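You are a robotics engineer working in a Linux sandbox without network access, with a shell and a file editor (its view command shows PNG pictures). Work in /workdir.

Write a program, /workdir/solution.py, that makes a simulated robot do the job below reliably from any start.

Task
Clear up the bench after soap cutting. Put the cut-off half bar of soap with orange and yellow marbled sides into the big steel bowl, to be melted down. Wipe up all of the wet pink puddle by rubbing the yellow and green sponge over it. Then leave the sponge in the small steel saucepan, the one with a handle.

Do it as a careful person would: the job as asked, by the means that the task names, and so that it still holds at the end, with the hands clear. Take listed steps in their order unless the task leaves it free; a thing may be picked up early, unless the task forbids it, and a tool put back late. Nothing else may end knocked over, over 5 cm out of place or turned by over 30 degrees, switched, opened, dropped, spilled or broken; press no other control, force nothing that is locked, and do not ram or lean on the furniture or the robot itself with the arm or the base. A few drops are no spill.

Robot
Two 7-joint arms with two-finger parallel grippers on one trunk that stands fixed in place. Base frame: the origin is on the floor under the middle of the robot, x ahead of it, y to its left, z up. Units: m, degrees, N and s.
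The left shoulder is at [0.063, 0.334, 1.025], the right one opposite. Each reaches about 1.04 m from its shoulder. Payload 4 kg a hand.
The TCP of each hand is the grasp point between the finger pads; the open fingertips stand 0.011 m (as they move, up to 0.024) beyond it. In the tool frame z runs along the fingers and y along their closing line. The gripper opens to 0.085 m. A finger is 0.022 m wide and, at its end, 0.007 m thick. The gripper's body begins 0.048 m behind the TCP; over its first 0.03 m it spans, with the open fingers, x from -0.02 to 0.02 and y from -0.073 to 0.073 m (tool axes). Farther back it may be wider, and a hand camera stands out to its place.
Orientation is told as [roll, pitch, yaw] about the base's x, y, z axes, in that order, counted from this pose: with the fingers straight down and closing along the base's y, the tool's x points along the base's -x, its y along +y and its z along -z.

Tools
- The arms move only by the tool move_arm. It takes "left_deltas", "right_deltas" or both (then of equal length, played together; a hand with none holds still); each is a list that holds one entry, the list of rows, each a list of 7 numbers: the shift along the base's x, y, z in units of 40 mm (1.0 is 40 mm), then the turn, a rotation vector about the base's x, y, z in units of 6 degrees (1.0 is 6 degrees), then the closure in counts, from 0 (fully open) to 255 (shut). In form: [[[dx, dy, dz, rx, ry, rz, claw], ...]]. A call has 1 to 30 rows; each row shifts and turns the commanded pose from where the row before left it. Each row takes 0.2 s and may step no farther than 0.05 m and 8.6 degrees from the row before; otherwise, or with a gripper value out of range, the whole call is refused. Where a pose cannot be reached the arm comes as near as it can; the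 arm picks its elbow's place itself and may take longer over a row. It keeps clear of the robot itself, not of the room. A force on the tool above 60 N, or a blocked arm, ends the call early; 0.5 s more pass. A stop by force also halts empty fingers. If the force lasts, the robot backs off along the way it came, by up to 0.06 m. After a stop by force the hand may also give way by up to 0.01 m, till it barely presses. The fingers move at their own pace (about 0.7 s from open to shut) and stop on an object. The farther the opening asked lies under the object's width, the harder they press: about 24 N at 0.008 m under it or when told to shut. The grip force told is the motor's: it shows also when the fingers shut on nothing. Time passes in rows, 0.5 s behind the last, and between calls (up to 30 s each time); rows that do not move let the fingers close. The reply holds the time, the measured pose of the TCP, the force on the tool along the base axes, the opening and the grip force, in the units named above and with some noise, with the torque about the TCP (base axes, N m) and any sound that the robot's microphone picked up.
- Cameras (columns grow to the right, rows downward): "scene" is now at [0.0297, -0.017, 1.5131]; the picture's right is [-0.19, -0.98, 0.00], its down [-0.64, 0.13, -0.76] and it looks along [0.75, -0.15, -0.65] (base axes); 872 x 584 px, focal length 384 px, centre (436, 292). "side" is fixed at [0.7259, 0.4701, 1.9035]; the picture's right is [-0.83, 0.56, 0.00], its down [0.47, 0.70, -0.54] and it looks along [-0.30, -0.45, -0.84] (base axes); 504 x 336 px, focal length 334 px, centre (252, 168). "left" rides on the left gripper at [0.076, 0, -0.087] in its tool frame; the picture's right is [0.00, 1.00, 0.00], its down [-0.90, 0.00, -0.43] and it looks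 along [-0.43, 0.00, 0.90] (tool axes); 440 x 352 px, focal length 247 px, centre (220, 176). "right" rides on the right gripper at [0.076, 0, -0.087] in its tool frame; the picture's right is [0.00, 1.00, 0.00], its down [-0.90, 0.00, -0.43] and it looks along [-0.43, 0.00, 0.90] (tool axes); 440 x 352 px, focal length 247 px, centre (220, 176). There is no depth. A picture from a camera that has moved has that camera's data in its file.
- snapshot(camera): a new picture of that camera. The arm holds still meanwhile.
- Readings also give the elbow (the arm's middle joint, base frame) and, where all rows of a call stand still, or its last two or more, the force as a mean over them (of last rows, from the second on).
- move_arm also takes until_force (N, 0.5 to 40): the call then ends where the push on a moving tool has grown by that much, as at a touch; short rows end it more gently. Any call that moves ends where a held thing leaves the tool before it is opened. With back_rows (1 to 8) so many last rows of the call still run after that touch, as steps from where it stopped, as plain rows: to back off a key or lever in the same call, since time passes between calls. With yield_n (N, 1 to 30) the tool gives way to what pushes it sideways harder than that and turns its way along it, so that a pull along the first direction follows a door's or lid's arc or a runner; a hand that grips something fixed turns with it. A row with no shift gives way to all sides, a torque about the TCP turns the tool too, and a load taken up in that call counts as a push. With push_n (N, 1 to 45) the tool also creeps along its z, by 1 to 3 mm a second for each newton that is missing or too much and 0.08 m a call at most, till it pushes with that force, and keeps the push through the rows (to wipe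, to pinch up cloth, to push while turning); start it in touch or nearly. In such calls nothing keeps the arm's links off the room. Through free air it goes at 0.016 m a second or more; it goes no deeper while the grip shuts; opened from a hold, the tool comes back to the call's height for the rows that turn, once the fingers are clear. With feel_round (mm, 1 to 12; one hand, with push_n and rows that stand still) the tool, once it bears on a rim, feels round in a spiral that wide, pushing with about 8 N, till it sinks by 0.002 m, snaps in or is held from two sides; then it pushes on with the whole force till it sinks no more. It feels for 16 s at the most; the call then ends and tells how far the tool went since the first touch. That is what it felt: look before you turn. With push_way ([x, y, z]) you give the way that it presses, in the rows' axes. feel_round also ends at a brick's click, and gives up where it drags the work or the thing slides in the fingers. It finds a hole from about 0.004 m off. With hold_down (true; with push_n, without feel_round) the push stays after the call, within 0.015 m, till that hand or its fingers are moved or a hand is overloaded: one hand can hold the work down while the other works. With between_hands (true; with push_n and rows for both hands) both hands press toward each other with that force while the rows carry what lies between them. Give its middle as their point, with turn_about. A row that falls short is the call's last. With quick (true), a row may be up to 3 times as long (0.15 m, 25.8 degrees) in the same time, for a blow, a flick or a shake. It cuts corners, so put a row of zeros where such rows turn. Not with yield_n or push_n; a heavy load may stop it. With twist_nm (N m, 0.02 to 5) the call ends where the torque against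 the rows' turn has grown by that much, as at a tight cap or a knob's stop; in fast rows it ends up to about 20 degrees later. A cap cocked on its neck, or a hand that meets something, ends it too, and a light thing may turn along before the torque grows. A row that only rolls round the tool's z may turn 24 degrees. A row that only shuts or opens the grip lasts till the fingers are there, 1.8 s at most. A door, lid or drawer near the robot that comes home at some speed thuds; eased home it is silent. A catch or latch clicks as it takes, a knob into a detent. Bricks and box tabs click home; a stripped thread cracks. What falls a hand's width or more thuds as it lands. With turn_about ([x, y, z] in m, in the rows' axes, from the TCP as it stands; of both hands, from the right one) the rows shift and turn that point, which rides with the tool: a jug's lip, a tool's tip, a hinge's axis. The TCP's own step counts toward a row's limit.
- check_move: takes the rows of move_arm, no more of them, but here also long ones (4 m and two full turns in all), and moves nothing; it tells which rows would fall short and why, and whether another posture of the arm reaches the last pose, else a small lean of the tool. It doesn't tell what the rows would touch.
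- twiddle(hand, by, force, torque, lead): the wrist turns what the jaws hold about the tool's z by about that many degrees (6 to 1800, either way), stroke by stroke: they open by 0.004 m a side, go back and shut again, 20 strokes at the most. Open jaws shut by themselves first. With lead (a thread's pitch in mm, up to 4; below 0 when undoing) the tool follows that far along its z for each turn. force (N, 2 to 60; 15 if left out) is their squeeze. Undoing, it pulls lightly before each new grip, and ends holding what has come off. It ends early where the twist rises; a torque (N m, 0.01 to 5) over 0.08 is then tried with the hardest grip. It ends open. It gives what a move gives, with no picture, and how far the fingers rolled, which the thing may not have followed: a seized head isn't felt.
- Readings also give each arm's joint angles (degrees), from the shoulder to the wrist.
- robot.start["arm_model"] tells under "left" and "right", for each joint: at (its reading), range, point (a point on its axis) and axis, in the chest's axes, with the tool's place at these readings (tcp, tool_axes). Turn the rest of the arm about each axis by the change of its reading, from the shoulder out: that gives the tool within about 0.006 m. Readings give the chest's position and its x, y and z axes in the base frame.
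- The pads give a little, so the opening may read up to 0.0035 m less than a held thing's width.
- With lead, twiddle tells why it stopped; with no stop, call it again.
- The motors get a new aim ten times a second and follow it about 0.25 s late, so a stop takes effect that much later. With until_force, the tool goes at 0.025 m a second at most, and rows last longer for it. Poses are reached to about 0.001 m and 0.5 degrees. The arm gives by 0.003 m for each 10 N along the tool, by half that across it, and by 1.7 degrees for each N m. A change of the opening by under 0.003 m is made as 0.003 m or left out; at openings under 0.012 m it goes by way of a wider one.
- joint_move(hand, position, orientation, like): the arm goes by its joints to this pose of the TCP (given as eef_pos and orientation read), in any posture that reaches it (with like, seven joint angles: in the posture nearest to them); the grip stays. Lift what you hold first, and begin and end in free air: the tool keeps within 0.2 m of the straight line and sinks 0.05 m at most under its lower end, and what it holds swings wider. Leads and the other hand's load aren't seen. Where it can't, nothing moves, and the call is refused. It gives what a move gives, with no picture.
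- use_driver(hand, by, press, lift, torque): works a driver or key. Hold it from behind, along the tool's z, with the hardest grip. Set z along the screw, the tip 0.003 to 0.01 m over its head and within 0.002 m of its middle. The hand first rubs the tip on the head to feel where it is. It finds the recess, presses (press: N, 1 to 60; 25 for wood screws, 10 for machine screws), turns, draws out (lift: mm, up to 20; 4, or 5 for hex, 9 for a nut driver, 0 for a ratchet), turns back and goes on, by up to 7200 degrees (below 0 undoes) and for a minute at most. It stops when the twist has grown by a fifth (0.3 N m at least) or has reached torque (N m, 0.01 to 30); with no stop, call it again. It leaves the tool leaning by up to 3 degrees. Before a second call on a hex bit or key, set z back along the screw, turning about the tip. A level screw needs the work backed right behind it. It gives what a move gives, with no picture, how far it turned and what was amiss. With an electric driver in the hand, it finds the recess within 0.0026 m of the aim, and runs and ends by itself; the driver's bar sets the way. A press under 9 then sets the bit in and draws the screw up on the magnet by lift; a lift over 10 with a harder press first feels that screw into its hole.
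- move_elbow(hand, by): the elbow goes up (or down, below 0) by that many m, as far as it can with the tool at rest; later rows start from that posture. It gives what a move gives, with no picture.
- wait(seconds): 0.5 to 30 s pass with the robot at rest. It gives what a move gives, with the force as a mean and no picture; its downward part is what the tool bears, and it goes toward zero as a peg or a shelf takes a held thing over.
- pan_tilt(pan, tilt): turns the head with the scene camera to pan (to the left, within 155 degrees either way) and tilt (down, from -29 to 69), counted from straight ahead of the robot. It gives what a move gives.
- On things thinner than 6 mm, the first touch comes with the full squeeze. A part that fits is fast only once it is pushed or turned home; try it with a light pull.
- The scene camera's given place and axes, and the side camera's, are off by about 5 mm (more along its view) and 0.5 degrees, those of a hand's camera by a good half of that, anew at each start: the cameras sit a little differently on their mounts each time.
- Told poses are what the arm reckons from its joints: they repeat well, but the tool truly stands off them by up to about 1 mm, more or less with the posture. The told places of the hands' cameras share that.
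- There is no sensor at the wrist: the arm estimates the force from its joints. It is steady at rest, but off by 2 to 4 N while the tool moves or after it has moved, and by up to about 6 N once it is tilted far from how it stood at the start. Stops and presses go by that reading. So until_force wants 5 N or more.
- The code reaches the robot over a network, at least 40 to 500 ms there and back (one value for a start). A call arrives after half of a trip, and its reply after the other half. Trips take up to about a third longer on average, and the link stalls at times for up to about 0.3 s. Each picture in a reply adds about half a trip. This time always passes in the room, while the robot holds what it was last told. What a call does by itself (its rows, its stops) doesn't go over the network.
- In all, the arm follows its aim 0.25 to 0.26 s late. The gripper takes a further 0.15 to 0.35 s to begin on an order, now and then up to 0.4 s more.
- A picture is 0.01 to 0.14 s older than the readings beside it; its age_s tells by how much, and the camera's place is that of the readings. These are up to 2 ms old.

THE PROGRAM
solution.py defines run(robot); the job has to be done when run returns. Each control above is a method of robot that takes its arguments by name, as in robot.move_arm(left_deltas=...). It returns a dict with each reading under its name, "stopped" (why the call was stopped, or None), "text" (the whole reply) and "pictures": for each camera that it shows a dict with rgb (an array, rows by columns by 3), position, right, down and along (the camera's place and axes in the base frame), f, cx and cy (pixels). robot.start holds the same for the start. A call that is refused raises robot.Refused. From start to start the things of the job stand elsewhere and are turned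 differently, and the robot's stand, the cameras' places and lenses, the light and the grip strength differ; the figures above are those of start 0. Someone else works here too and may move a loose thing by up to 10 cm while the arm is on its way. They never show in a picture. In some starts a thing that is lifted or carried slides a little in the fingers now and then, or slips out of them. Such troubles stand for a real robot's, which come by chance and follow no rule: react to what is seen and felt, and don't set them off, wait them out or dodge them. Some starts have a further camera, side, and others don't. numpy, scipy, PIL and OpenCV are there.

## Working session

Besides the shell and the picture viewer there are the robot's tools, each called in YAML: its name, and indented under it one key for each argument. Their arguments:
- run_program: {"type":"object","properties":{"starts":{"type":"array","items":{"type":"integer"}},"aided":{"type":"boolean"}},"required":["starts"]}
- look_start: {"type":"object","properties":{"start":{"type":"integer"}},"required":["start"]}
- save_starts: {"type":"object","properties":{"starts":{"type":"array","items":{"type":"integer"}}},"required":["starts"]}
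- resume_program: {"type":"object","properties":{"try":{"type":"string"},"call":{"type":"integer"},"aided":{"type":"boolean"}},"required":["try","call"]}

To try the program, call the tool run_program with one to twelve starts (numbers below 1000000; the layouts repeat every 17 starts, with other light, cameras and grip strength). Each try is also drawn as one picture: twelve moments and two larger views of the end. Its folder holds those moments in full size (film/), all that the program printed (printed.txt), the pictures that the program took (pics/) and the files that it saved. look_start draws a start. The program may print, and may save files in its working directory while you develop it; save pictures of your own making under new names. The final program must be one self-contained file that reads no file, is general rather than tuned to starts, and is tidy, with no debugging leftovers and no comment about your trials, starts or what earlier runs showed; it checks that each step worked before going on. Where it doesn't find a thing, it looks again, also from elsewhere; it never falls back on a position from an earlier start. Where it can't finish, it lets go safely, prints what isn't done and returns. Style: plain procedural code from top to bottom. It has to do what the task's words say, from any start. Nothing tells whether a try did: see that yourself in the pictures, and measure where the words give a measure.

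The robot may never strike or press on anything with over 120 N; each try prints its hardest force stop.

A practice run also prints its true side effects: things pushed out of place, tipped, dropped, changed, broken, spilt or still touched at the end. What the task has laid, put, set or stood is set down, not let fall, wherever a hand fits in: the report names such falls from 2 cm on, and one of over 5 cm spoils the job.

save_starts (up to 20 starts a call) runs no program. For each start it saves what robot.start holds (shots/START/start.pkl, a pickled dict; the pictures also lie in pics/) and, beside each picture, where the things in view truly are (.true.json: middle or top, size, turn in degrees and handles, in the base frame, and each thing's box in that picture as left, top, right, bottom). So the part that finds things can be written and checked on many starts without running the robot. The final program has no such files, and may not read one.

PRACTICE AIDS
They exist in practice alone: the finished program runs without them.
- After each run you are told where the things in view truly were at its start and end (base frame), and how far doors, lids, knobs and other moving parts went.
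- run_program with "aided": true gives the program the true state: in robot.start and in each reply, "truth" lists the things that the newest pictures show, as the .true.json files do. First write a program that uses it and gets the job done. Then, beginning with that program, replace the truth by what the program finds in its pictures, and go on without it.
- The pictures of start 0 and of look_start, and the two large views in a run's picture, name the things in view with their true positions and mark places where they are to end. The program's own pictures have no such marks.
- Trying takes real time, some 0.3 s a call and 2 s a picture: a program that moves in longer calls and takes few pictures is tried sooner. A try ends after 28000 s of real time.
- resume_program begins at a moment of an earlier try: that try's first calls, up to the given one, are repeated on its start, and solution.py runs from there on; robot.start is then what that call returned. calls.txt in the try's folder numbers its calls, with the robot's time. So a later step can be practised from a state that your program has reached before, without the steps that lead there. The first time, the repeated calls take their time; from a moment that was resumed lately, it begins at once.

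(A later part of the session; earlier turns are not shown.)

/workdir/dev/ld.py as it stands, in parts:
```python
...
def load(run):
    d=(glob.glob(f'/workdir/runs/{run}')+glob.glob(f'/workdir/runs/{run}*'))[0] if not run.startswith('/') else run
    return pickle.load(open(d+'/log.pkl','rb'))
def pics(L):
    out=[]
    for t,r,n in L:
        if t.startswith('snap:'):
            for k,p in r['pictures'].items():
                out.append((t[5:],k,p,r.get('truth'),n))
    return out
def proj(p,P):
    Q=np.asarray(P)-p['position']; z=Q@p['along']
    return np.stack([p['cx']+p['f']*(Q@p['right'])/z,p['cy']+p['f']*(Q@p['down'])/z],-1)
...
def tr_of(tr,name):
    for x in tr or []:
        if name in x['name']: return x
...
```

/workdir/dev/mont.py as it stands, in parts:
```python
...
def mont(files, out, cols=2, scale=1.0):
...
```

run_program:
  starts: [10,15,16,20]
  aided: true

```text
start 10: the program ran to its end; ended at 67 s after 46 calls; force stops 0; side effects: honey soap was dropped, not set down; sponge was laid on the spill, not wiped over it; marbled soap half bar was let fall 10 cm into its place; picture: runs/009_start10/film.png
truly, at the start (base frame, m): marbled soap half bar middle [0.469, 0.408, 0.879], turned 88.0 degrees; steel mixing bowl middle [0.62, 0.09, 0.922], turned -90.0 degrees; sponge middle [0.492, -0.204, 0.876]; milk pan middle [0.544, -0.521, 0.909], turned -129.0 degrees; tar soap bar middle [0.54, 0.267, 0.9], turned -90.0 degrees; tar soap bar middle [0.536, 0.261, 0.873], turned -90.0 degrees
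truly, at the end (base frame, m): marbled soap half bar middle [0.526, 0.387, 0.879], turned 128.0 degrees; steel mixing bowl middle [0.62, 0.09, 0.922], turned -90.0 degrees; sponge middle [0.492, -0.204, 0.876]; milk pan middle [0.544, -0.521, 0.909], turned -129.0 degrees; plain soap bar middle [0.579, 0.423, 0.929], turned -90.0 degrees; clay soap bar middle [0.558, 0.564, 0.893], turned -90.0 degrees; plain soap bar middle [0.577, 0.44, 0.9], turned -90.0 degrees; clay soap bar middle [0.58, 0.564, 0.893], turned -90.0 degrees; fresh lavender soap bar middle [0.775, -0.05, 0.872], turned -86.0 degrees; rose soap bar middle [0.602, 0.565, 0.893], turned -90.0 degrees; plain soap bar middle [0.577, 0.441, 0.873], turned -90.0 degrees; rose soap bar middle [0.622, 0.564, 0.892], turned -90.0 degrees; soap shaving middle [0.501, 0.338, 0.861], turned -120.0 degrees; kitchen scale tare button middle [0.774, -0.455, 0.879], slid to -0.0 (shut 0.0, open 0.002); sage soap bar middle [0.645, 0.46, 0.893], turned -90.0 degrees; rose soap bar middle [0.645, 0.564, 0.892], turned -90.0 degrees
truly, parts that move: press ram slides from 0 (shut) to 38 (open) mm: -0 at the start, -0 to -0 on the way, -0 at the end; press lever turns from 0 (shut) to 90 (open) degrees: -0 at the start, -0 to -0 on the way, -0 at the end; kitchen scale tare button slides from 0 (shut) to 2 (open) mm: -0 at the start, -0 to -0 on the way, -0 at the end
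35.8 ['left hand out of reach, approached as far as the arm can: row 8 (row 8: joint 4 at its end (1 is at the shoulder); short by 0.006 m and 4.0 degrees)']
36.7 ['left hand out of reach, approached as far as the arm can: row 1 (row 1: joint 4 at its end (1 is at the shoulder); short by 0.025 m and 1.0 degrees)']
39.0 ['left hand out of reach, approached as far as the arm can: row 1 (row 1: joint 4 at its end (1 is at the shoulder); short by 0.037 m and 1.0 degrees)']
39.9 ['left hand out of reach, approached as far as the arm can: row 1 (row 1: joint 4 at its end (1 is at the shoulder); short by 0.027 m and 1.0 degrees)']

start 15: the program ran to its end; ended at 58 s after 42 calls; force stops 0; side effects: sponge was laid on the spill, not wiped over it; marbled soap half bar was let fall 2 cm into its place; picture: runs/009_start15/film.png
truly, at the start (base frame, m): marbled soap half bar middle [0.496, 0.409, 0.879], turned -90.0 degrees; steel mixing bowl middle [0.62, 0.09, 0.922], turned -90.0 degrees; sponge middle [0.521, -0.106, 0.876]; milk pan middle [0.553, -0.432, 0.909], turned 156.0 degrees; tar soap bar middle [0.54, 0.267, 0.9], turned -90.0 degrees; tar soap bar middle [0.536, 0.261, 0.873], turned -90.0 degrees; plain soap bar middle [0.579, 0.423, 0.929], turned -90.0 degrees
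truly, at the end (base frame, m): marbled soap half bar middle [0.536, 0.479, 0.879], turned -70.0 degrees; steel mixing bowl middle [0.62, 0.09, 0.922], turned -90.0 degrees; sponge middle [0.521, -0.106, 0.876]; milk pan middle [0.553, -0.432, 0.909], turned 156.0 degrees; plain soap bar middle [0.58, 0.423, 0.929], turned -91.0 degrees; fresh lavender soap bar middle [0.775, -0.05, 0.872], turned -86.0 degrees; clay soap bar middle [0.558, 0.564, 0.893], turned -90.0 degrees; plain soap bar middle [0.577, 0.44, 0.9], turned -90.0 degrees; clay soap bar middle [0.58, 0.564, 0.893], turned -90.0 degrees; rose soap bar middle [0.602, 0.565, 0.893], turned -90.0 degrees; plain soap bar middle [0.577, 0.441, 0.873], turned -90.0 degrees; rose soap bar middle [0.622, 0.564, 0.892], turned -90.0 degrees; sage soap bar middle [0.645, 0.46, 0.893], turned -90.0 degrees; rose soap bar middle [0.645, 0.564, 0.892], turned -90.0 degrees; press ram middle [0.91, -0.08, 1.034], slid to -0.0 (shut 0.0, open 0.038); tar soap bar middle [0.54, 0.267, 0.9], turned -90.0 degrees
truly, parts that move: press ram slides from 0 (shut) to 38 (open) mm: -0 at the start, -0 to -0 on the way, -0 at the end; press lever turns from 0 (shut) to 90 (open) degrees: -0 at the start, -0 to -0 on the way, -0 at the end; kitchen scale tare button slides from 0 (shut) to 2 (open) mm: -0 at the start, -0 to -0 on the way, -0 at the end; pink pigment pump slides from 0 (shut) to 13 (open) mm: -0 at the start, -0 to -0 on the way, -0 at the end
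28.6 ['left hand out of reach, approached as far as the arm can: row 3 (row 3: joint 4 at its end (1 is at the shoulder); short by 0.018 m and 0.0 degrees)']
30.9 ['left hand out of reach, approached as far as the arm can: row 1 (row 1: joint 4, 7 at its end (1 is at the shoulder); short by 0.034 m and 0.0 degrees)']

start 16: the program ran to its end; ended at 71 s after 42 calls; force stops 0; side effects: sponge was laid on the spill, not wiped over it; picture: runs/009_start16/film.png
truly, at the start (base frame, m): marbled soap half bar middle [0.496, 0.459, 0.879], turned -90.0 degrees; steel mixing bowl middle [0.62, 0.14, 0.922], turned -90.0 degrees; sponge middle [0.535, -0.113, 0.876]; milk pan middle [0.546, -0.483, 0.909], turned 29.0 degrees; tar soap bar middle [0.54, 0.317, 0.9], turned -90.0 degrees; tar soap bar middle [0.536, 0.311, 0.873], turned -90.0 degrees
truly, at the end (base frame, m): marbled soap half bar middle [0.507, 0.541, 0.871], turned -92.0 degrees; steel mixing bowl middle [0.62, 0.14, 0.922], turned -90.0 degrees; sponge middle [0.535, -0.113, 0.876]; milk pan middle [0.546, -0.483, 0.909], turned 29.0 degrees; plain soap bar middle [0.581, 0.473, 0.929], turned -91.0 degrees; plain soap bar middle [0.577, 0.49, 0.9], turned -90.0 degrees; fresh lavender soap bar middle [0.775, 0.0, 0.872], turned -86.0 degrees; clay soap bar middle [0.558, 0.614, 0.893], turned -90.0 degrees; plain soap bar middle [0.577, 0.491, 0.873], turned -90.0 degrees; clay soap bar middle [0.58, 0.614, 0.893], turned -90.0 degrees; tar soap bar middle [0.54, 0.317, 0.9], turned -90.0 degrees; rose soap bar middle [0.602, 0.615, 0.893], turned -90.0 degrees; sage soap bar middle [0.645, 0.51, 0.893], turned -90.0 degrees; rose soap bar middle [0.622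, 0.614, 0.892], turned -90.0 degrees; charcoal soap bar middle [0.63, 0.399, 0.893], turned -90.0 degrees; tar soap bar middle [0.536, 0.311, 0.873], turned -90.0 degrees
truly, parts that move: press ram slides from 0 (shut) to 38 (open) mm: -0 at the start, -0 to -0 on the way, -0 at the end; press lever turns from 0 (shut) to 90 (open) degrees: -0 at the start, -0 to -0 on the way, -0 at the end; kitchen scale tare button slides from 0 (shut) to 2 (open) mm: -0 at the start, -0 to -0 on the way, -0 at the end
35.1 ['left hand out of reach, approached as far as the arm can: row 2 (row 2: joint 4 at its end (1 is at the shoulder); short by 0.022 m and 0.0 degrees)']

start 20: the program ran to its end; ended at 60 s after 42 calls; force stops 0; side effects: honey soap was dropped, not set down; sponge was laid on the spill, not wiped over it; marbled soap half bar was let fall 11 cm into its place; picture: runs/009_start20/film.png
truly, at the start (base frame, m): marbled soap half bar middle [0.436, 0.47, 0.879], turned -120.0 degrees; steel mixing bowl middle [0.57, 0.09, 0.922], turned -90.0 degrees; sponge middle [0.54, -0.275, 0.876]; milk pan middle [0.505, -0.604, 0.909], turned -154.0 degrees; tar soap bar middle [0.49, 0.267, 0.9], turned -90.0 degrees; tar soap bar middle [0.486, 0.261, 0.873], turned -90.0 degrees; charcoal soap bar middle [0.58, 0.349, 0.893], turned -90.0 degrees
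truly, at the end (base frame, m): marbled soap half bar middle [0.448, 0.409, 0.871], turned -72.0 degrees; steel mixing bowl middle [0.57, 0.09, 0.922], turned -90.0 degrees; sponge middle [0.54, -0.275, 0.876]; milk pan middle [0.505, -0.604, 0.909], turned -154.0 degrees; plain soap bar middle [0.529, 0.423, 0.929], turned -90.0 degrees; kitchen scale tare button middle [0.724, -0.455, 0.879], slid to -0.0 (shut 0.0, open 0.002); plain soap bar middle [0.527, 0.44, 0.9], turned -90.0 degrees; clay soap bar middle [0.508, 0.564, 0.893], turned -90.0 degrees; clay soap bar middle [0.53, 0.564, 0.893], turned -90.0 degrees; rose soap bar middle [0.552, 0.565, 0.893], turned -90.0 degrees; plain soap bar middle [0.527, 0.441, 0.873], turned -90.0 degrees; rose soap bar middle [0.572, 0.564, 0.892], turned -90.0 degrees; kitchen scale middle [0.81, -0.4, 0.869], turned -90.0 degrees; fresh juniper soap bar middle [0.825, -0.24, 0.872], turned -5.0 degrees; sage soap bar middle [0.595, 0.46, 0.893], turned -90.0 degrees; rose soap bar middle [0.595, 0.564, 0.892], turned -90.0 degrees
truly, parts that move: press ram slides from 0 (shut) to 38 (open) mm: -0 at the start, -0 to -0 on the way, -0 at the end; press lever turns from 0 (shut) to 90 (open) degrees: -0 at the start, -0 to -0 on the way, -0 at the end; kitchen scale tare button slides from 0 (shut) to 2 (open) mm: -0 at the start, -0 to -0 on the way, -0 at the end
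28.1 ['left hand out of reach, approached as far as the arm can: row 9 (row 9: joint 4 at its end (1 is at the shoulder); short by 0.004 m and 3.0 degrees)']
29.4 ['left hand out of reach, approached as far as the arm can: row 1 (row 1: joint 4 at its end (1 is at the shoulder); short by 0.026 m and 3.0 degrees)']
31.9 ['left hand out of reach, approached as far as the arm can: row 1 (row 1: joint 4 at its end (1 is at the shoulder); short by 0.037 m and 4.0 degrees)']
33.2 ['left hand out of reach, approached as far as the arm can: row 1 (row 1: joint 4 at its end (1 is at the shoulder); short by 0.03 m and 4.0 degrees)']
```

```bash
cd /workdir; echo "RUNS+=['009_start%d'%s for s in (10,15,16,20)]" >> dev/ld.py; python3 - <<'E'
import sys; sys.path.insert(0,'dev')
from ld import *; from mont import mont
ims=[]
for t in ('flatA','flatscene'):
  for s in (10,15,16,20):
    L=pics(load('009_start%d'%s)); P={t:(p,tr) for t,k,p,tr,n in L}
    im=P[t][0]['rgb'][...,::-1]; x=tr_of(P[t][1],'marbled')
    u,v=proj(P[t][0],x['centre']).astype(int)
    if 'scene' in t: im=cv2.resize(im[v-45:v+43,u-55:u+55],(440,352),interpolation=cv2.INTER_CUBIC)
    else: print(x)
    ims.append(im)
mont(ims,'dev/m1.png',4,0.9)
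E
```

```text
{'name': 'marbled soap half bar', 'centre': [0.526, 0.387, 0.879], 'size': [0.094, 0.051, 0.039], 'yaw': 128.0, 'tilt': 0, 'foot_top_z': [0.86, 0.899]}
{'name': 'marbled soap half bar', 'centre': [0.536, 0.479, 0.879], 'size': [0.094, 0.051, 0.039], 'yaw': -70.0, 'tilt': 0, 'foot_top_z': [0.86, 0.899]}
{'name': 'marbled soap half bar', 'centre': [0.507, 0.541, 0.871], 'size': [0.094, 0.051, 0.039], 'yaw': -92.0, 'tilt': 90, 'foot_top_z': [0.832, 0.911]}
{'name': 'marbled soap half bar', 'centre': [0.448, 0.409, 0.871], 'size': [0.094, 0.051, 0.039], 'yaw': -72.0, 'tilt': 90, 'foot_top_z': [0.832, 0.911]}
```

View /workdir/dev/m1.png

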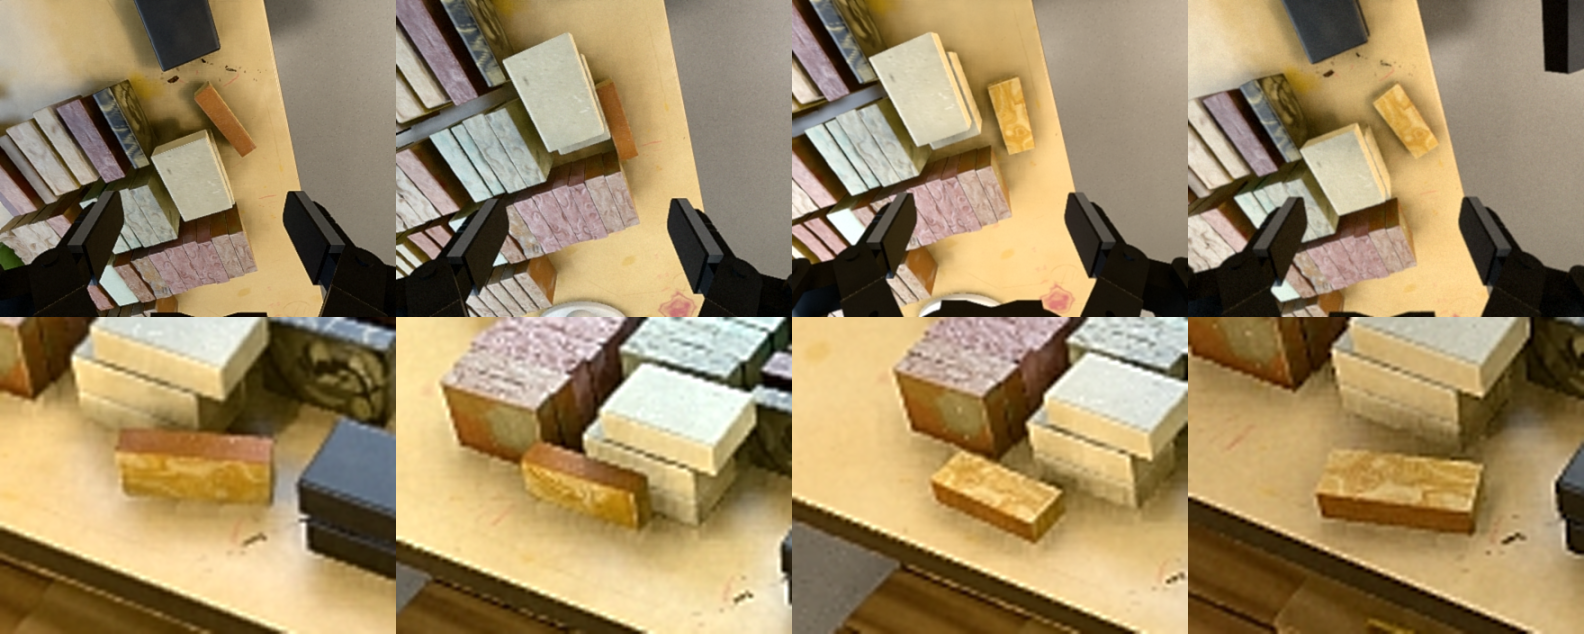

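```bash
cd /workdir; ls; ls dev runs; cat dev/lib3.py
```

```text
dev
pics
runs
shots
solution.py
start0
dev:
a.png
aided1.py
b.png
ld.py
lib0.py
lib1.py
lib2.py
lib3.py
m1.png
m2.png
m3.png
mont.py
st.py
v.py

runs:
002_start0
003_start0
004_start0
005_start0
006_start0
007_start1
007_start11
007_start12
007_start13
007_start14
007_start3
007_start7
007_start9
008_start2
008_start4
008_start5
008_start6
008_start8
009_start10
009_start15
009_start16
009_start20
import pickle
import numpy as np
from scipy.spatial.transform import Rotation as Rot

now = {}
LOG = []
SIDE = {'left': 1, 'right': -1}
def note(r, tag=''):
    now.update({k: v for k, v in r.items() if k not in ('pictures', 'text')})
    LOG.append((tag, dict(r), dict(now)))
    return r
def inward(h, p):
    return -SIDE[h] * np.degrees(np.arctan2(p[1] - SIDE[h] * 0.33, p[0] - 0.06))
def twist(h, p, yaw):
    return (SIDE[h] * yaw + inward(h, p)) % 360
def claw_for(w):
    return int(np.clip(round((0.0851 - w) / 0.0851 * 255), 0, 255))
claw = {'left': 0, 'right': 0}
OUT = []
def say(*a):
    OUT.append(' '.join(str(x) for x in a))
def attitude(h, p, yaw):
    d = np.array([p[0] - 0.06, p[1] - SIDE[h] * 0.33]); r = np.linalg.norm(d)
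    for lean in np.radians(np.arange(0, 46, 0.5)):
        a, b = r - 0.309 * np.sin(lean), p[2] + 0.309 * np.cos(lean) - 1.025
        span = np.hypot(a, b)
        if span < 0.715:
            fore = np.arctan2(b, a) - np.arccos(np.clip((span ** 2 + 0.314 ** 2 - 0.421 ** 2) / (2 * span * 0.314), -1, 1))
            if np.degrees(fore - lean) < 22:
                break
    return Rot.from_rotvec(lean * np.array([d[1], -d[0], 0]) / r) * Rot.from_euler('z', yaw, degrees=True)
def pose(h):
    R = Rot.from_euler('xyz', now[h + '_orientation'], degrees=True)
    q = R.as_quat()
    return np.array(now[h + '_eef_pos']), R, np.degrees(2 * np.arctan2(q[2], q[3]))
def move(robot, h, p, yaw=None, roll=0.0, step=0.045, **kw):
    p = np.array(p, float)
    p0, R0, y0 = pose(h)
    yaw = y0 if yaw is None else yaw
    y1 = y0 + SIDE[h] * (twist(h, p, yaw) - inward(h, p) - twist(h, p0, y0) + inward(h, p0))
    off0 = (attitude(h, p0, y0).inv() * R0).as_rotvec(); off1 = np.radians([roll, 0, 0])
    n = int(max(1, np.ceil(np.linalg.norm(p - p0) / step)))
    while True:
        Rs = [attitude(h, p0 + t * (p - p0), y0 + t * (y1 - y0)) * Rot.from_rotvec(off0 + t * (off1 - off0)) for t in np.linspace(0, 1, n + 1)]
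        turns = np.array([(b * a.inv()).as_rotvec(degrees=True) for a, b in zip(Rs, Rs[1:])])
        if np.linalg.norm(turns, axis=1).max() < 8.4:
            break
        n += 1
    rows = [[*map(float, (p - p0) / n / 0.04), *map(float, t / 6), claw[h]] for t in turns]
    for i in range(0, n, 30):
        r = note(robot.move_arm(**{h + '_deltas': [rows[i:i + 30]]}, **kw), 'move')
        if r['stopped']:
            say('STOPPED', r['stopped'])
            if 'as much as was asked' not in r['stopped']: print('STOPPED', r['t'], r['stopped'])
            break
    extra = [l for l in r['text'].split('\n') if not l.startswith(('left_', 'right_', 't:', 'chest', 'head', 'stopped in')) and 'allow a turn' not in l]
    if extra: print(r['t'], extra)
    say('move', h, np.round(p, 3), round(yaw), '->', r[h + '_eef_pos'], r[h + '_orientation'], 'F', r[h + '_contact_force'], 'w', r[h + '_width'], r[h + '_finger_force'], 't', r['t'], np.round(r[h + '_joint angles']))
    return r
def rest(robot, h):
    p = [0.40, SIDE[h] * 0.50, 1.2]; yaw = SIDE[h] * 90
    like = [inward(h, p), 15, 0, 70, 0, 95, 180 - twist(h, p, yaw)]
    r = note(robot.joint_move(hand=h, position=p, orientation=[0, 0, yaw], like=[float(a) for a in like]), 'jm')
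    say('jm', h, np.round(like), r[h + '_eef_pos'], r[h + '_orientation'], r[h + '_joint angles'], r['t'], r['stopped'])
def grip(robot, h, w):
    claw[h] = claw_for(w)
    r = note(robot.move_arm(**{h + '_deltas': [[[0, 0, 0, 0, 0, 0, claw[h]]]]}), 'grip')
    say('grip', w, r[h + '_width'], r[h + '_finger_force'], r['t'], r[h + '_contact_force'])
def snap(robot, cam, tag=''):
    return note(robot.snapshot(camera=cam), 'snap:' + tag)
def thing(name):
    for tag, r, _ in reversed(LOG):
        for t in r.get('truth') or []:
            if name in t['name']:
                return t
def save():
    open('out.txt','w').write('\n'.join(OUT))
    pickle.dump(LOG, open('log.pkl', 'wb'))
def unit(a):
    return np.array([np.cos(np.radians(a)), np.sin(np.radians(a)), 0])
def pair(robot, h, c, yaw, tag, z=1.06):
    c = np.array([c[0], c[1], z])
    move(robot, h, c - 0.03 * unit(yaw + 90), yaw); snap(robot, h, tag + 'A')
    move(robot, h, c + 0.03 * unit(yaw + 90), yaw); snap(robot, h, tag + 'B')
def pan_centre():
    t = thing('pan'); a = t['yaw']
    return np.array(t['centre']) - 0.075 * unit(a) + 0.0035 * unit(a + 90)
```

```bash
cd /workdir; cat dev/ld.py dev/st.py dev/mont.py dev/v.py; sed -n '/^def run/,$p' dev/aided1.py
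```

```text
import pickle,glob,numpy as np,cv2
def load(run):
    d=(glob.glob(f'/workdir/runs/{run}')+glob.glob(f'/workdir/runs/{run}*'))[0] if not run.startswith('/') else run
    return pickle.load(open(d+'/log.pkl','rb'))
def pics(L):
    out=[]
    for t,r,n in L:
        if t.startswith('snap:'):
            for k,p in r['pictures'].items():
                out.append((t[5:],k,p,r.get('truth'),n))
    return out
def proj(p,P):
    Q=np.asarray(P)-p['position']; z=Q@p['along']
    return np.stack([p['cx']+p['f']*(Q@p['right'])/z,p['cy']+p['f']*(Q@p['down'])/z],-1)
def flat(p,c,z,half,res):
    a=np.arange(-half,half+1e-9,res)
    X,Y=np.meshgrid(c[0]-a,c[1]-a,indexing='ij')
    uv=proj(p,np.stack([X,Y,0*X+z],-1)).astype('f4')-0.5
    return cv2.remap(p['rgb'],uv[...,0],uv[...,1],cv2.INTER_CUBIC)
import os
RUNS=['006_start0']+['007_start%d'%s for s in (1,3,7,9,11,12,13,14)]+['008_start%d'%s for s in (2,4,5,6,8)]
def unit(a): return np.array([np.cos(np.radians(a)),np.sin(np.radians(a)),0.])
def tr_of(tr,name):
    for x in tr or []:
        if name in x['name']: return x
def samp(p,P):
    uv=proj(p,P).reshape(-1,1,2).astype('f4')-0.5
    return cv2.remap(p['rgb'],uv[...,0],uv[...,1],cv2.INTER_LINEAR)[:,0]
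RUNS+=['009_start%d'%s for s in (10,15,16,20)]
import numpy as np, cv2
from ld import *
def stereo(a,b,block=5):
    base=b['position']-a['position']; B=np.linalg.norm(base); ex=base/B
    ez=np.array([0,0,-1.0]); ez=ez-ex*(ez@ex); ez/=np.linalg.norm(ez); ey=np.cross(ez,ex)
    f=250.; W,H=620,330; cx=380; cy=70
    U,V=np.meshgrid((np.arange(W)-cx)/f,(np.arange(H)-cy)/f)
    rays=U[...,None]*ex+V[...,None]*ey+ez
    ims=[];ok=[]
    for p in (a,b):
        uv=(proj(p,p['position']+rays)-0.5).astype('f4')
        ims.append(cv2.remap(p['rgb'],uv[...,0],uv[...,1],cv2.INTER_CUBIC))
        m=np.ones(p['rgb'].shape[:2],'u1'); m[205:,:150]=0; m[205:,290:]=0; m[340:]=0
        ok.append(cv2.remap(m,uv[...,0],uv[...,1],cv2.INTER_NEAREST)>0)
    sg=cv2.StereoSGBM_create(0,128,block,P1=8*3*block**2,P2=32*3*block**2,disp12MaxDiff=1,uniquenessRatio=10,speckleWindowSize=100,speckleRange=2,preFilterCap=63,mode=cv2.STEREO_SGBM_MODE_HH)
    d=sg.compute(ims[0],ims[1])/16.
    good=(d>1)&ok[0]
    col=np.clip(np.round(np.arange(W)-d).astype(int),0,W-1)
    good&=np.take_along_axis(ok[1],col,1)
    P=a['position']+rays*(f*B/np.maximum(d,1))[...,None]
    return P,good,ims[0]
import sys, cv2, numpy as np
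def mont(files, out, cols=2, scale=1.0):
    ims=[cv2.imread(f) if isinstance(f,str) else f for f in files]
    ims=[cv2.resize(i,None,fx=scale,fy=scale,interpolation=cv2.INTER_AREA if scale<1 else cv2.INTER_CUBIC) for i in ims]
    h=max(i.shape[0] for i in ims); w=max(i.shape[1] for i in ims)
    rows=(len(ims)+cols-1)//cols
    M=np.zeros((rows*h,cols*w,3),np.uint8)
    for k,i in enumerate(ims):
        M[(k//cols)*h:(k//cols)*h+i.shape[0],(k%cols)*w:(k%cols)*w+i.shape[1]]=i
    cv2.imwrite(out,M)
if __name__=='__main__':
    mont(sys.argv[4:],sys.argv[1],int(sys.argv[2]),float(sys.argv[3]))
import sys,glob,cv2,numpy as np
sys.path.insert(0,'/workdir/dev')
from mont import mont
# usage: v.py run cols scale idx...
run=glob.glob(f'/workdir/runs/{sys.argv[1]}*')[0]
fs=sorted(glob.glob(run+'/pics/*.png'))
sel=sys.argv[4:]
ims=[]
for f in fs:
    n=f.split('/')[-1][:-4]
    if (not sel and not n.startswith('000')) or any(s in n and not (n.startswith('000') and s!='000') for s in sel):
        im=cv2.imread(f)
        if 'scene' in n: im=im[160:512,260:700].copy()
        cv2.putText(im,n,(3,14),0,0.5,(255,0,0),2)
        ims.append(im)
mont(ims,'/workdir/dev/m1.png',int(sys.argv[2]),float(sys.argv[3]))
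def run(robot):
    try:
        job(robot)
    finally:
        save()
def soap_pose():
    t = thing('marbled'); return np.array(t['centre']), (t['yaw'] - 20) % 180
def sponge_pose():
    t = thing('sponge'); c = np.array(t['centre']); k = np.array(t['corners'])
    e = max([k[1] - k[0], k[2] - k[1]], key=lambda v: np.linalg.norm(v[:2]))
    yaw = np.degrees(np.arctan2(e[1], e[0])) % 180 - 180
    if twist('right', c, yaw) < 110: yaw -= 180
    return c, yaw
def job(robot):
    note(robot.start, 'start')
    rest(robot, 'left'); rest(robot, 'right')
    for pan in (25, -25):
        note(robot.pan_tilt(pan=pan, tilt=48)); snap(robot, 'scene', 'survey%d' % pan)
    tar = thing('tar')['centre']
    pud = np.array([0.643, -0.2, 0]) + [round((tar[0] - 0.538) / 0.05) * 0.05, round((tar[1] - 0.214) / 0.05) * 0.05, 0]
    c, yaw = soap_pose()
    pair(robot, 'left', c, yaw, 'soap')
    grip(robot, 'left', 0.036)
    for i in range(2):
        c, yaw = soap_pose(); g = c - 0.02 * unit(yaw)
        move(robot, 'left', [g[0], g[1], 0.98], yaw); snap(robot, 'left', 'soapnear')
        if np.linalg.norm(soap_pose()[0] - c) < 0.003: break
        print('soap moved', c, soap_pose(), now['t'])
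    move(robot, 'left', [g[0], g[1], 0.902], yaw, step=0.01, until_force=8); snap(robot, 'left', 'soapin')
    grip(robot, 'left', 0)
    move(robot, 'left', [g[0], g[1], 1.05], yaw, step=0.03)
    b = np.array(thing('bowl')['centre']) - 0.02 * unit(yaw)
    move(robot, 'left', [b[0], b[1], 1.06], yaw, step=0.03); snap(robot, 'left', 'bowl')
    b = np.array(thing('bowl')['centre']) - 0.02 * unit(yaw)
    move(robot, 'left', [b[0], b[1], 0.93], yaw, step=0.03)
    move(robot, 'left', [b[0], b[1], 0.895], yaw, step=0.004, until_force=5)
    grip(robot, 'left', 0.045)
    move(robot, 'left', [b[0], b[1], 1.08], yaw, step=0.03); snap(robot, 'left', 'bowldone')
    move(robot, 'left', [0.4, 0.5, 1.2], 90)
    pair(robot, 'right', pud, -180, 'puddle')
    c, yaw = sponge_pose()
    pair(robot, 'right', c, yaw, 'sponge')
    for i in range(2):
        c, yaw = sponge_pose()
        move(robot, 'right', [c[0], c[1], 0.97], yaw); snap(robot, 'right', 'spongenear')
        if np.linalg.norm(sponge_pose()[0] - c) < 0.003: break
        print('sponge moved', c, sponge_pose(), now['t'])
    move(robot, 'right', [c[0], c[1], 0.894], yaw, step=0.01, until_force=8)
    grip(robot, 'right', 0.042)
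    move(robot, 'right', [c[0], c[1], 1.0], yaw, step=0.02)
    move(robot, 'right', [pud[0] - 0.05, pud[1] - 0.02, 1.0], 90)
    move(robot, 'right', [pud[0] - 0.05, pud[1], 0.915], 90)
    move(robot, 'right', [pud[0] - 0.05, pud[1], 0.885], 90, step=0.004, until_force=5)
    z = [0, 0, 0, 0, 0, 0, claw['right']]
    fw = [[0.25] + z[1:]] * 7; bw = [[-0.25] + z[1:]] * 7
    r = note(robot.move_arm(right_deltas=[[z] * 2 + fw + bw + fw + bw], push_n=7))
    say('wipe', r['right_eef_pos'], r['right_contact_force'], r['right_width'], r['right_finger_force'], r['stopped'])
    move(robot, 'right', [pud[0] - 0.05, pud[1], 1.0], 90)
    pc = pan_centre()
    move(robot, 'right', [pc[0], pc[1], 1.04], 120); snap(robot, 'right', 'panheld'); snap(robot, 'scene', 'wiped')
    pc = pan_centre()
    move(robot, 'right', [pc[0], pc[1], 0.99], 120); snap(robot, 'right', 'pannear')
    r = move(robot, 'right', [pc[0], pc[1], 0.885], 120, step=0.005, until_force=5)
    move(robot, 'right', np.array(r['right_eef_pos']) + [0, 0, 0.006], 120)
    grip(robot, 'right', 0.075)
    move(robot, 'right', [pc[0], pc[1], 1.06], 120, step=0.02); snap(robot, 'right', 'pandone')
    move(robot, 'right', [0.4, -0.5, 1.2], 120)
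    snap(robot, 'scene', 'end')
```

View /workdir/start0/pics/000_scene.png

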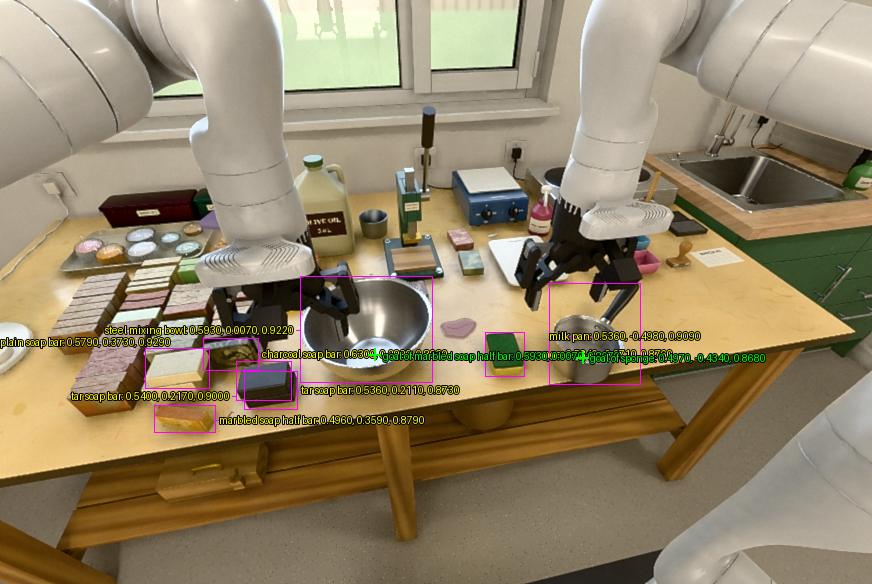

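```bash
cd /workdir/dev; cat > t1.py <<'E'
from ld import *
from mont import mont
ims=[]
for run in ['006_start0','007_start3']:
    for tag,cam,p,tr,n in pics(load(run)):
        if tag.startswith('survey'):
            ims.append(p['rgb'][...,::-1].copy())
            print(run,tag,p['position'],p['f'],p['rgb'].shape,p.keys())
mont(ims,'m1.png',2,1.0)
L=load('007_start3')
for t in L[0][1]['truth']: print(t)
E
python3 t1.py
```

```text
006_start0 survey25 [0.0176 0.0342 1.5019] 383.6 (584, 872, 3) dict_keys(['position', 'right', 'down', 'along', 'f', 'cx', 'cy', 'age_s', 'rgb'])
006_start0 survey-25 [ 0.0175 -0.0344  1.5019] 383.6 (584, 872, 3) dict_keys(['position', 'right', 'down', 'along', 'f', 'cx', 'cy', 'age_s', 'rgb'])
007_start3 survey25 [0.0175 0.0343 1.5019] 415.5 (584, 872, 3) dict_keys(['position', 'right', 'down', 'along', 'f', 'cx', 'cy', 'age_s', 'rgb'])
007_start3 survey-25 [ 0.0175 -0.0343  1.5019] 415.5 (584, 872, 3) dict_keys(['position', 'right', 'down', 'along', 'f', 'cx', 'cy', 'age_s', 'rgb'])
{'name': 'marbled soap half bar', 'centre': [0.436, 0.47, 0.879], 'size': [0.094, 0.051, 0.039], 'yaw': -120.0, 'tilt': 0, 'foot_top_z': [0.86, 0.899]}
{'name': 'steel mixing bowl', 'centre': [0.57, 0.09, 0.922], 'size': [0.26, 0.256, 0.125], 'yaw': -90.0, 'tilt': 0, 'foot_top_z': [0.86, 0.985]}
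{'name': 'sponge', 'centre': [0.54, -0.275, 0.876], 'corners': [[0.593, -0.284, 0.877], [0.528, -0.223, 0.863], [0.487, -0.266, 0.877], [0.552, -0.328, 0.889]], 'top_z': 0.892}
{'name': 'milk pan', 'centre': [0.505, -0.604, 0.909], 'size': [0.288, 0.145, 0.098], 'yaw': -154.0, 'tilt': 0, 'foot_top_z': [0.86, 0.958], 'handles': [[0.43, -0.644, 0.936]]}
{'name': 'tar soap bar', 'centre': [0.49, 0.267, 0.9], 'size': [0.089, 0.06, 0.027], 'yaw': -90.0, 'tilt': 0, 'foot_top_z': [0.887, 0.914]}
{'name': 'tar soap bar', 'centre': [0.486, 0.261, 0.873], 'size': [0.088, 0.058, 0.027], 'yaw': -90.0, 'tilt': 0, 'foot_top_z': [0.86, 0.887]}
{'name': 'charcoal soap bar', 'centre': [0.58, 0.349, 0.893], 'size': [0.089, 0.019, 0.067], 'yaw': -90.0, 'tilt': 0, 'foot_top_z': [0.86, 0.927]}
{'name': 'plain soap bar', 'centre': [0.529, 0.423, 0.929], 'size': [0.09, 0.06, 0.027], 'yaw': -90.0, 'tilt': 0, 'foot_top_z': [0.916, 0.942]}
```

View /workdir/dev/m1.png

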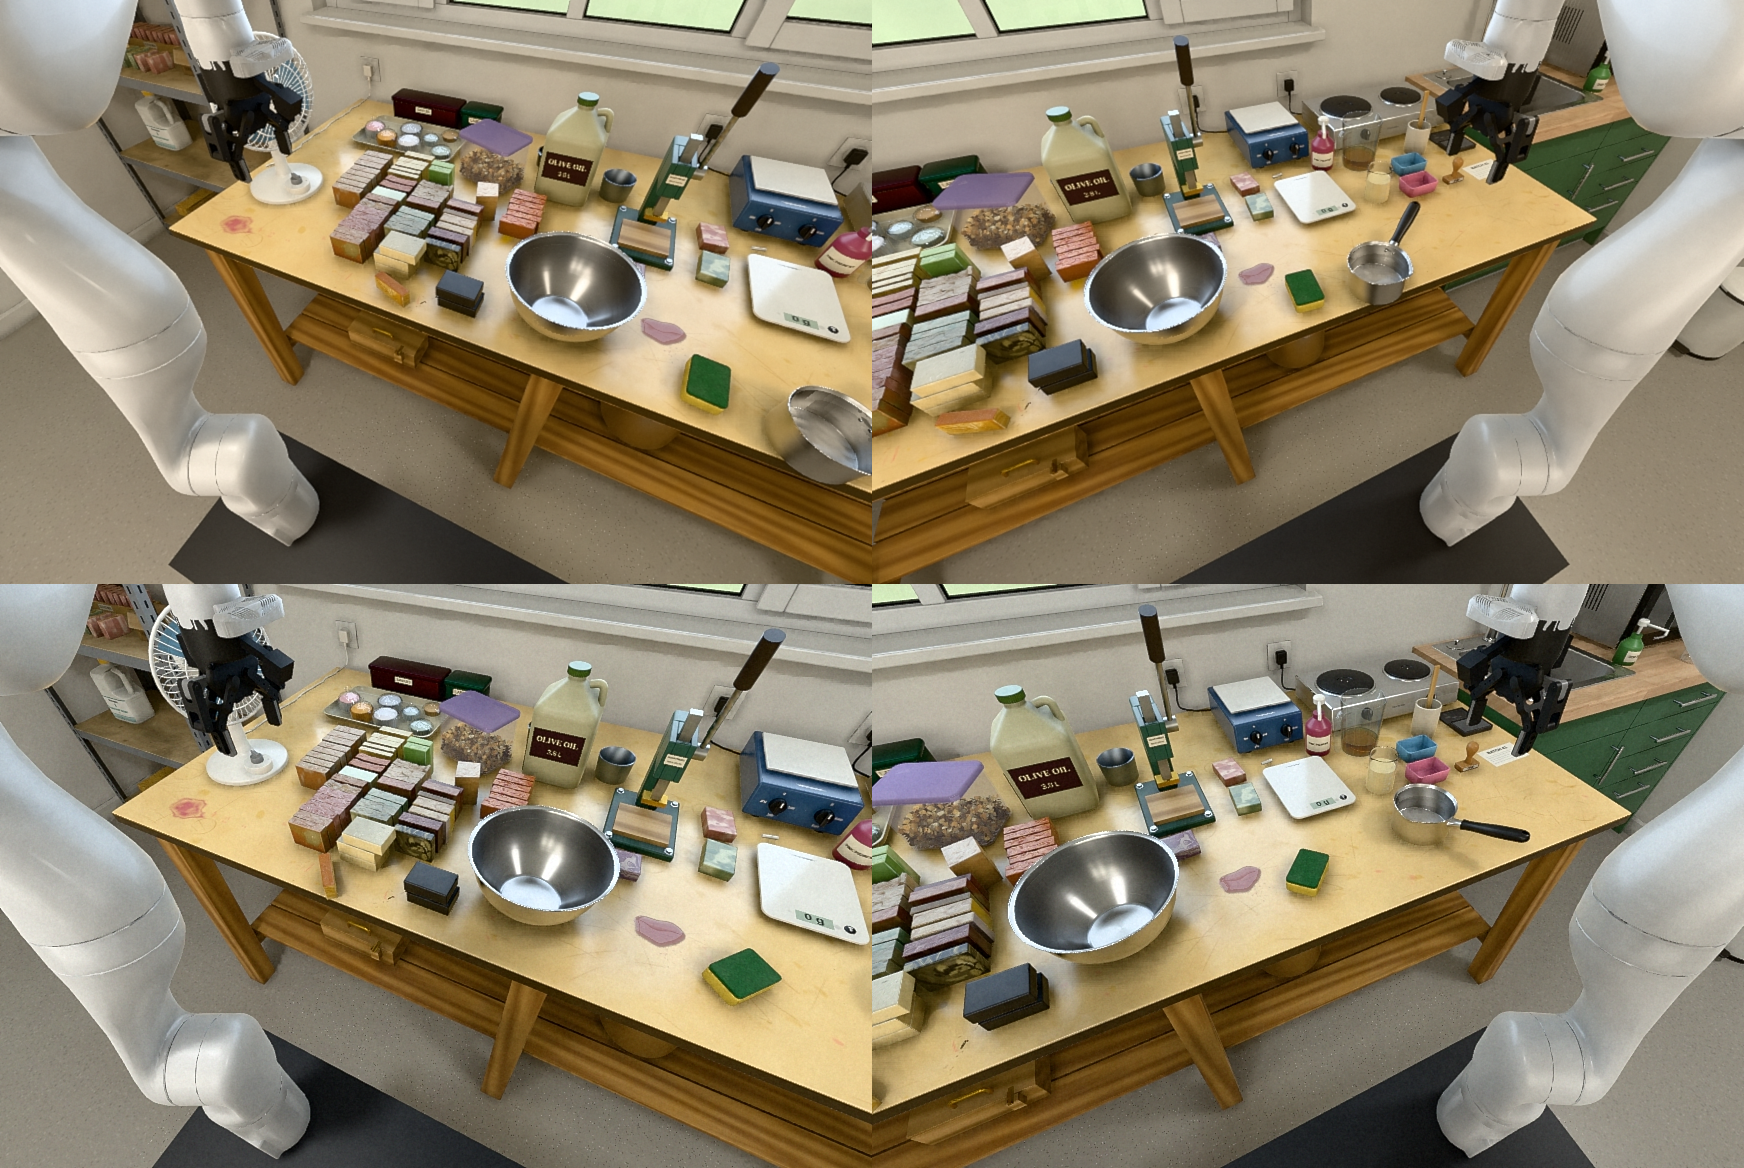

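```bash
cd /workdir/dev; cat > t1.py <<'E'
from ld import *
from mont import mont
ims=[]
for run in ['007_start3','007_start9','007_start13','007_start14']:
    for tag,cam,p,tr,n in pics(load(run)):
        if tag in('soapA','soapB','soapnear','soapin'):
            im=p['rgb'][...,::-1].copy(); cv2.putText(im,run+tag,(3,14),0,0.5,(255,0,0),2)
            ims.append(im)
mont(ims,'m1.png',4,1.0)
E
python3 t1.py
```

```text
(no output)
```

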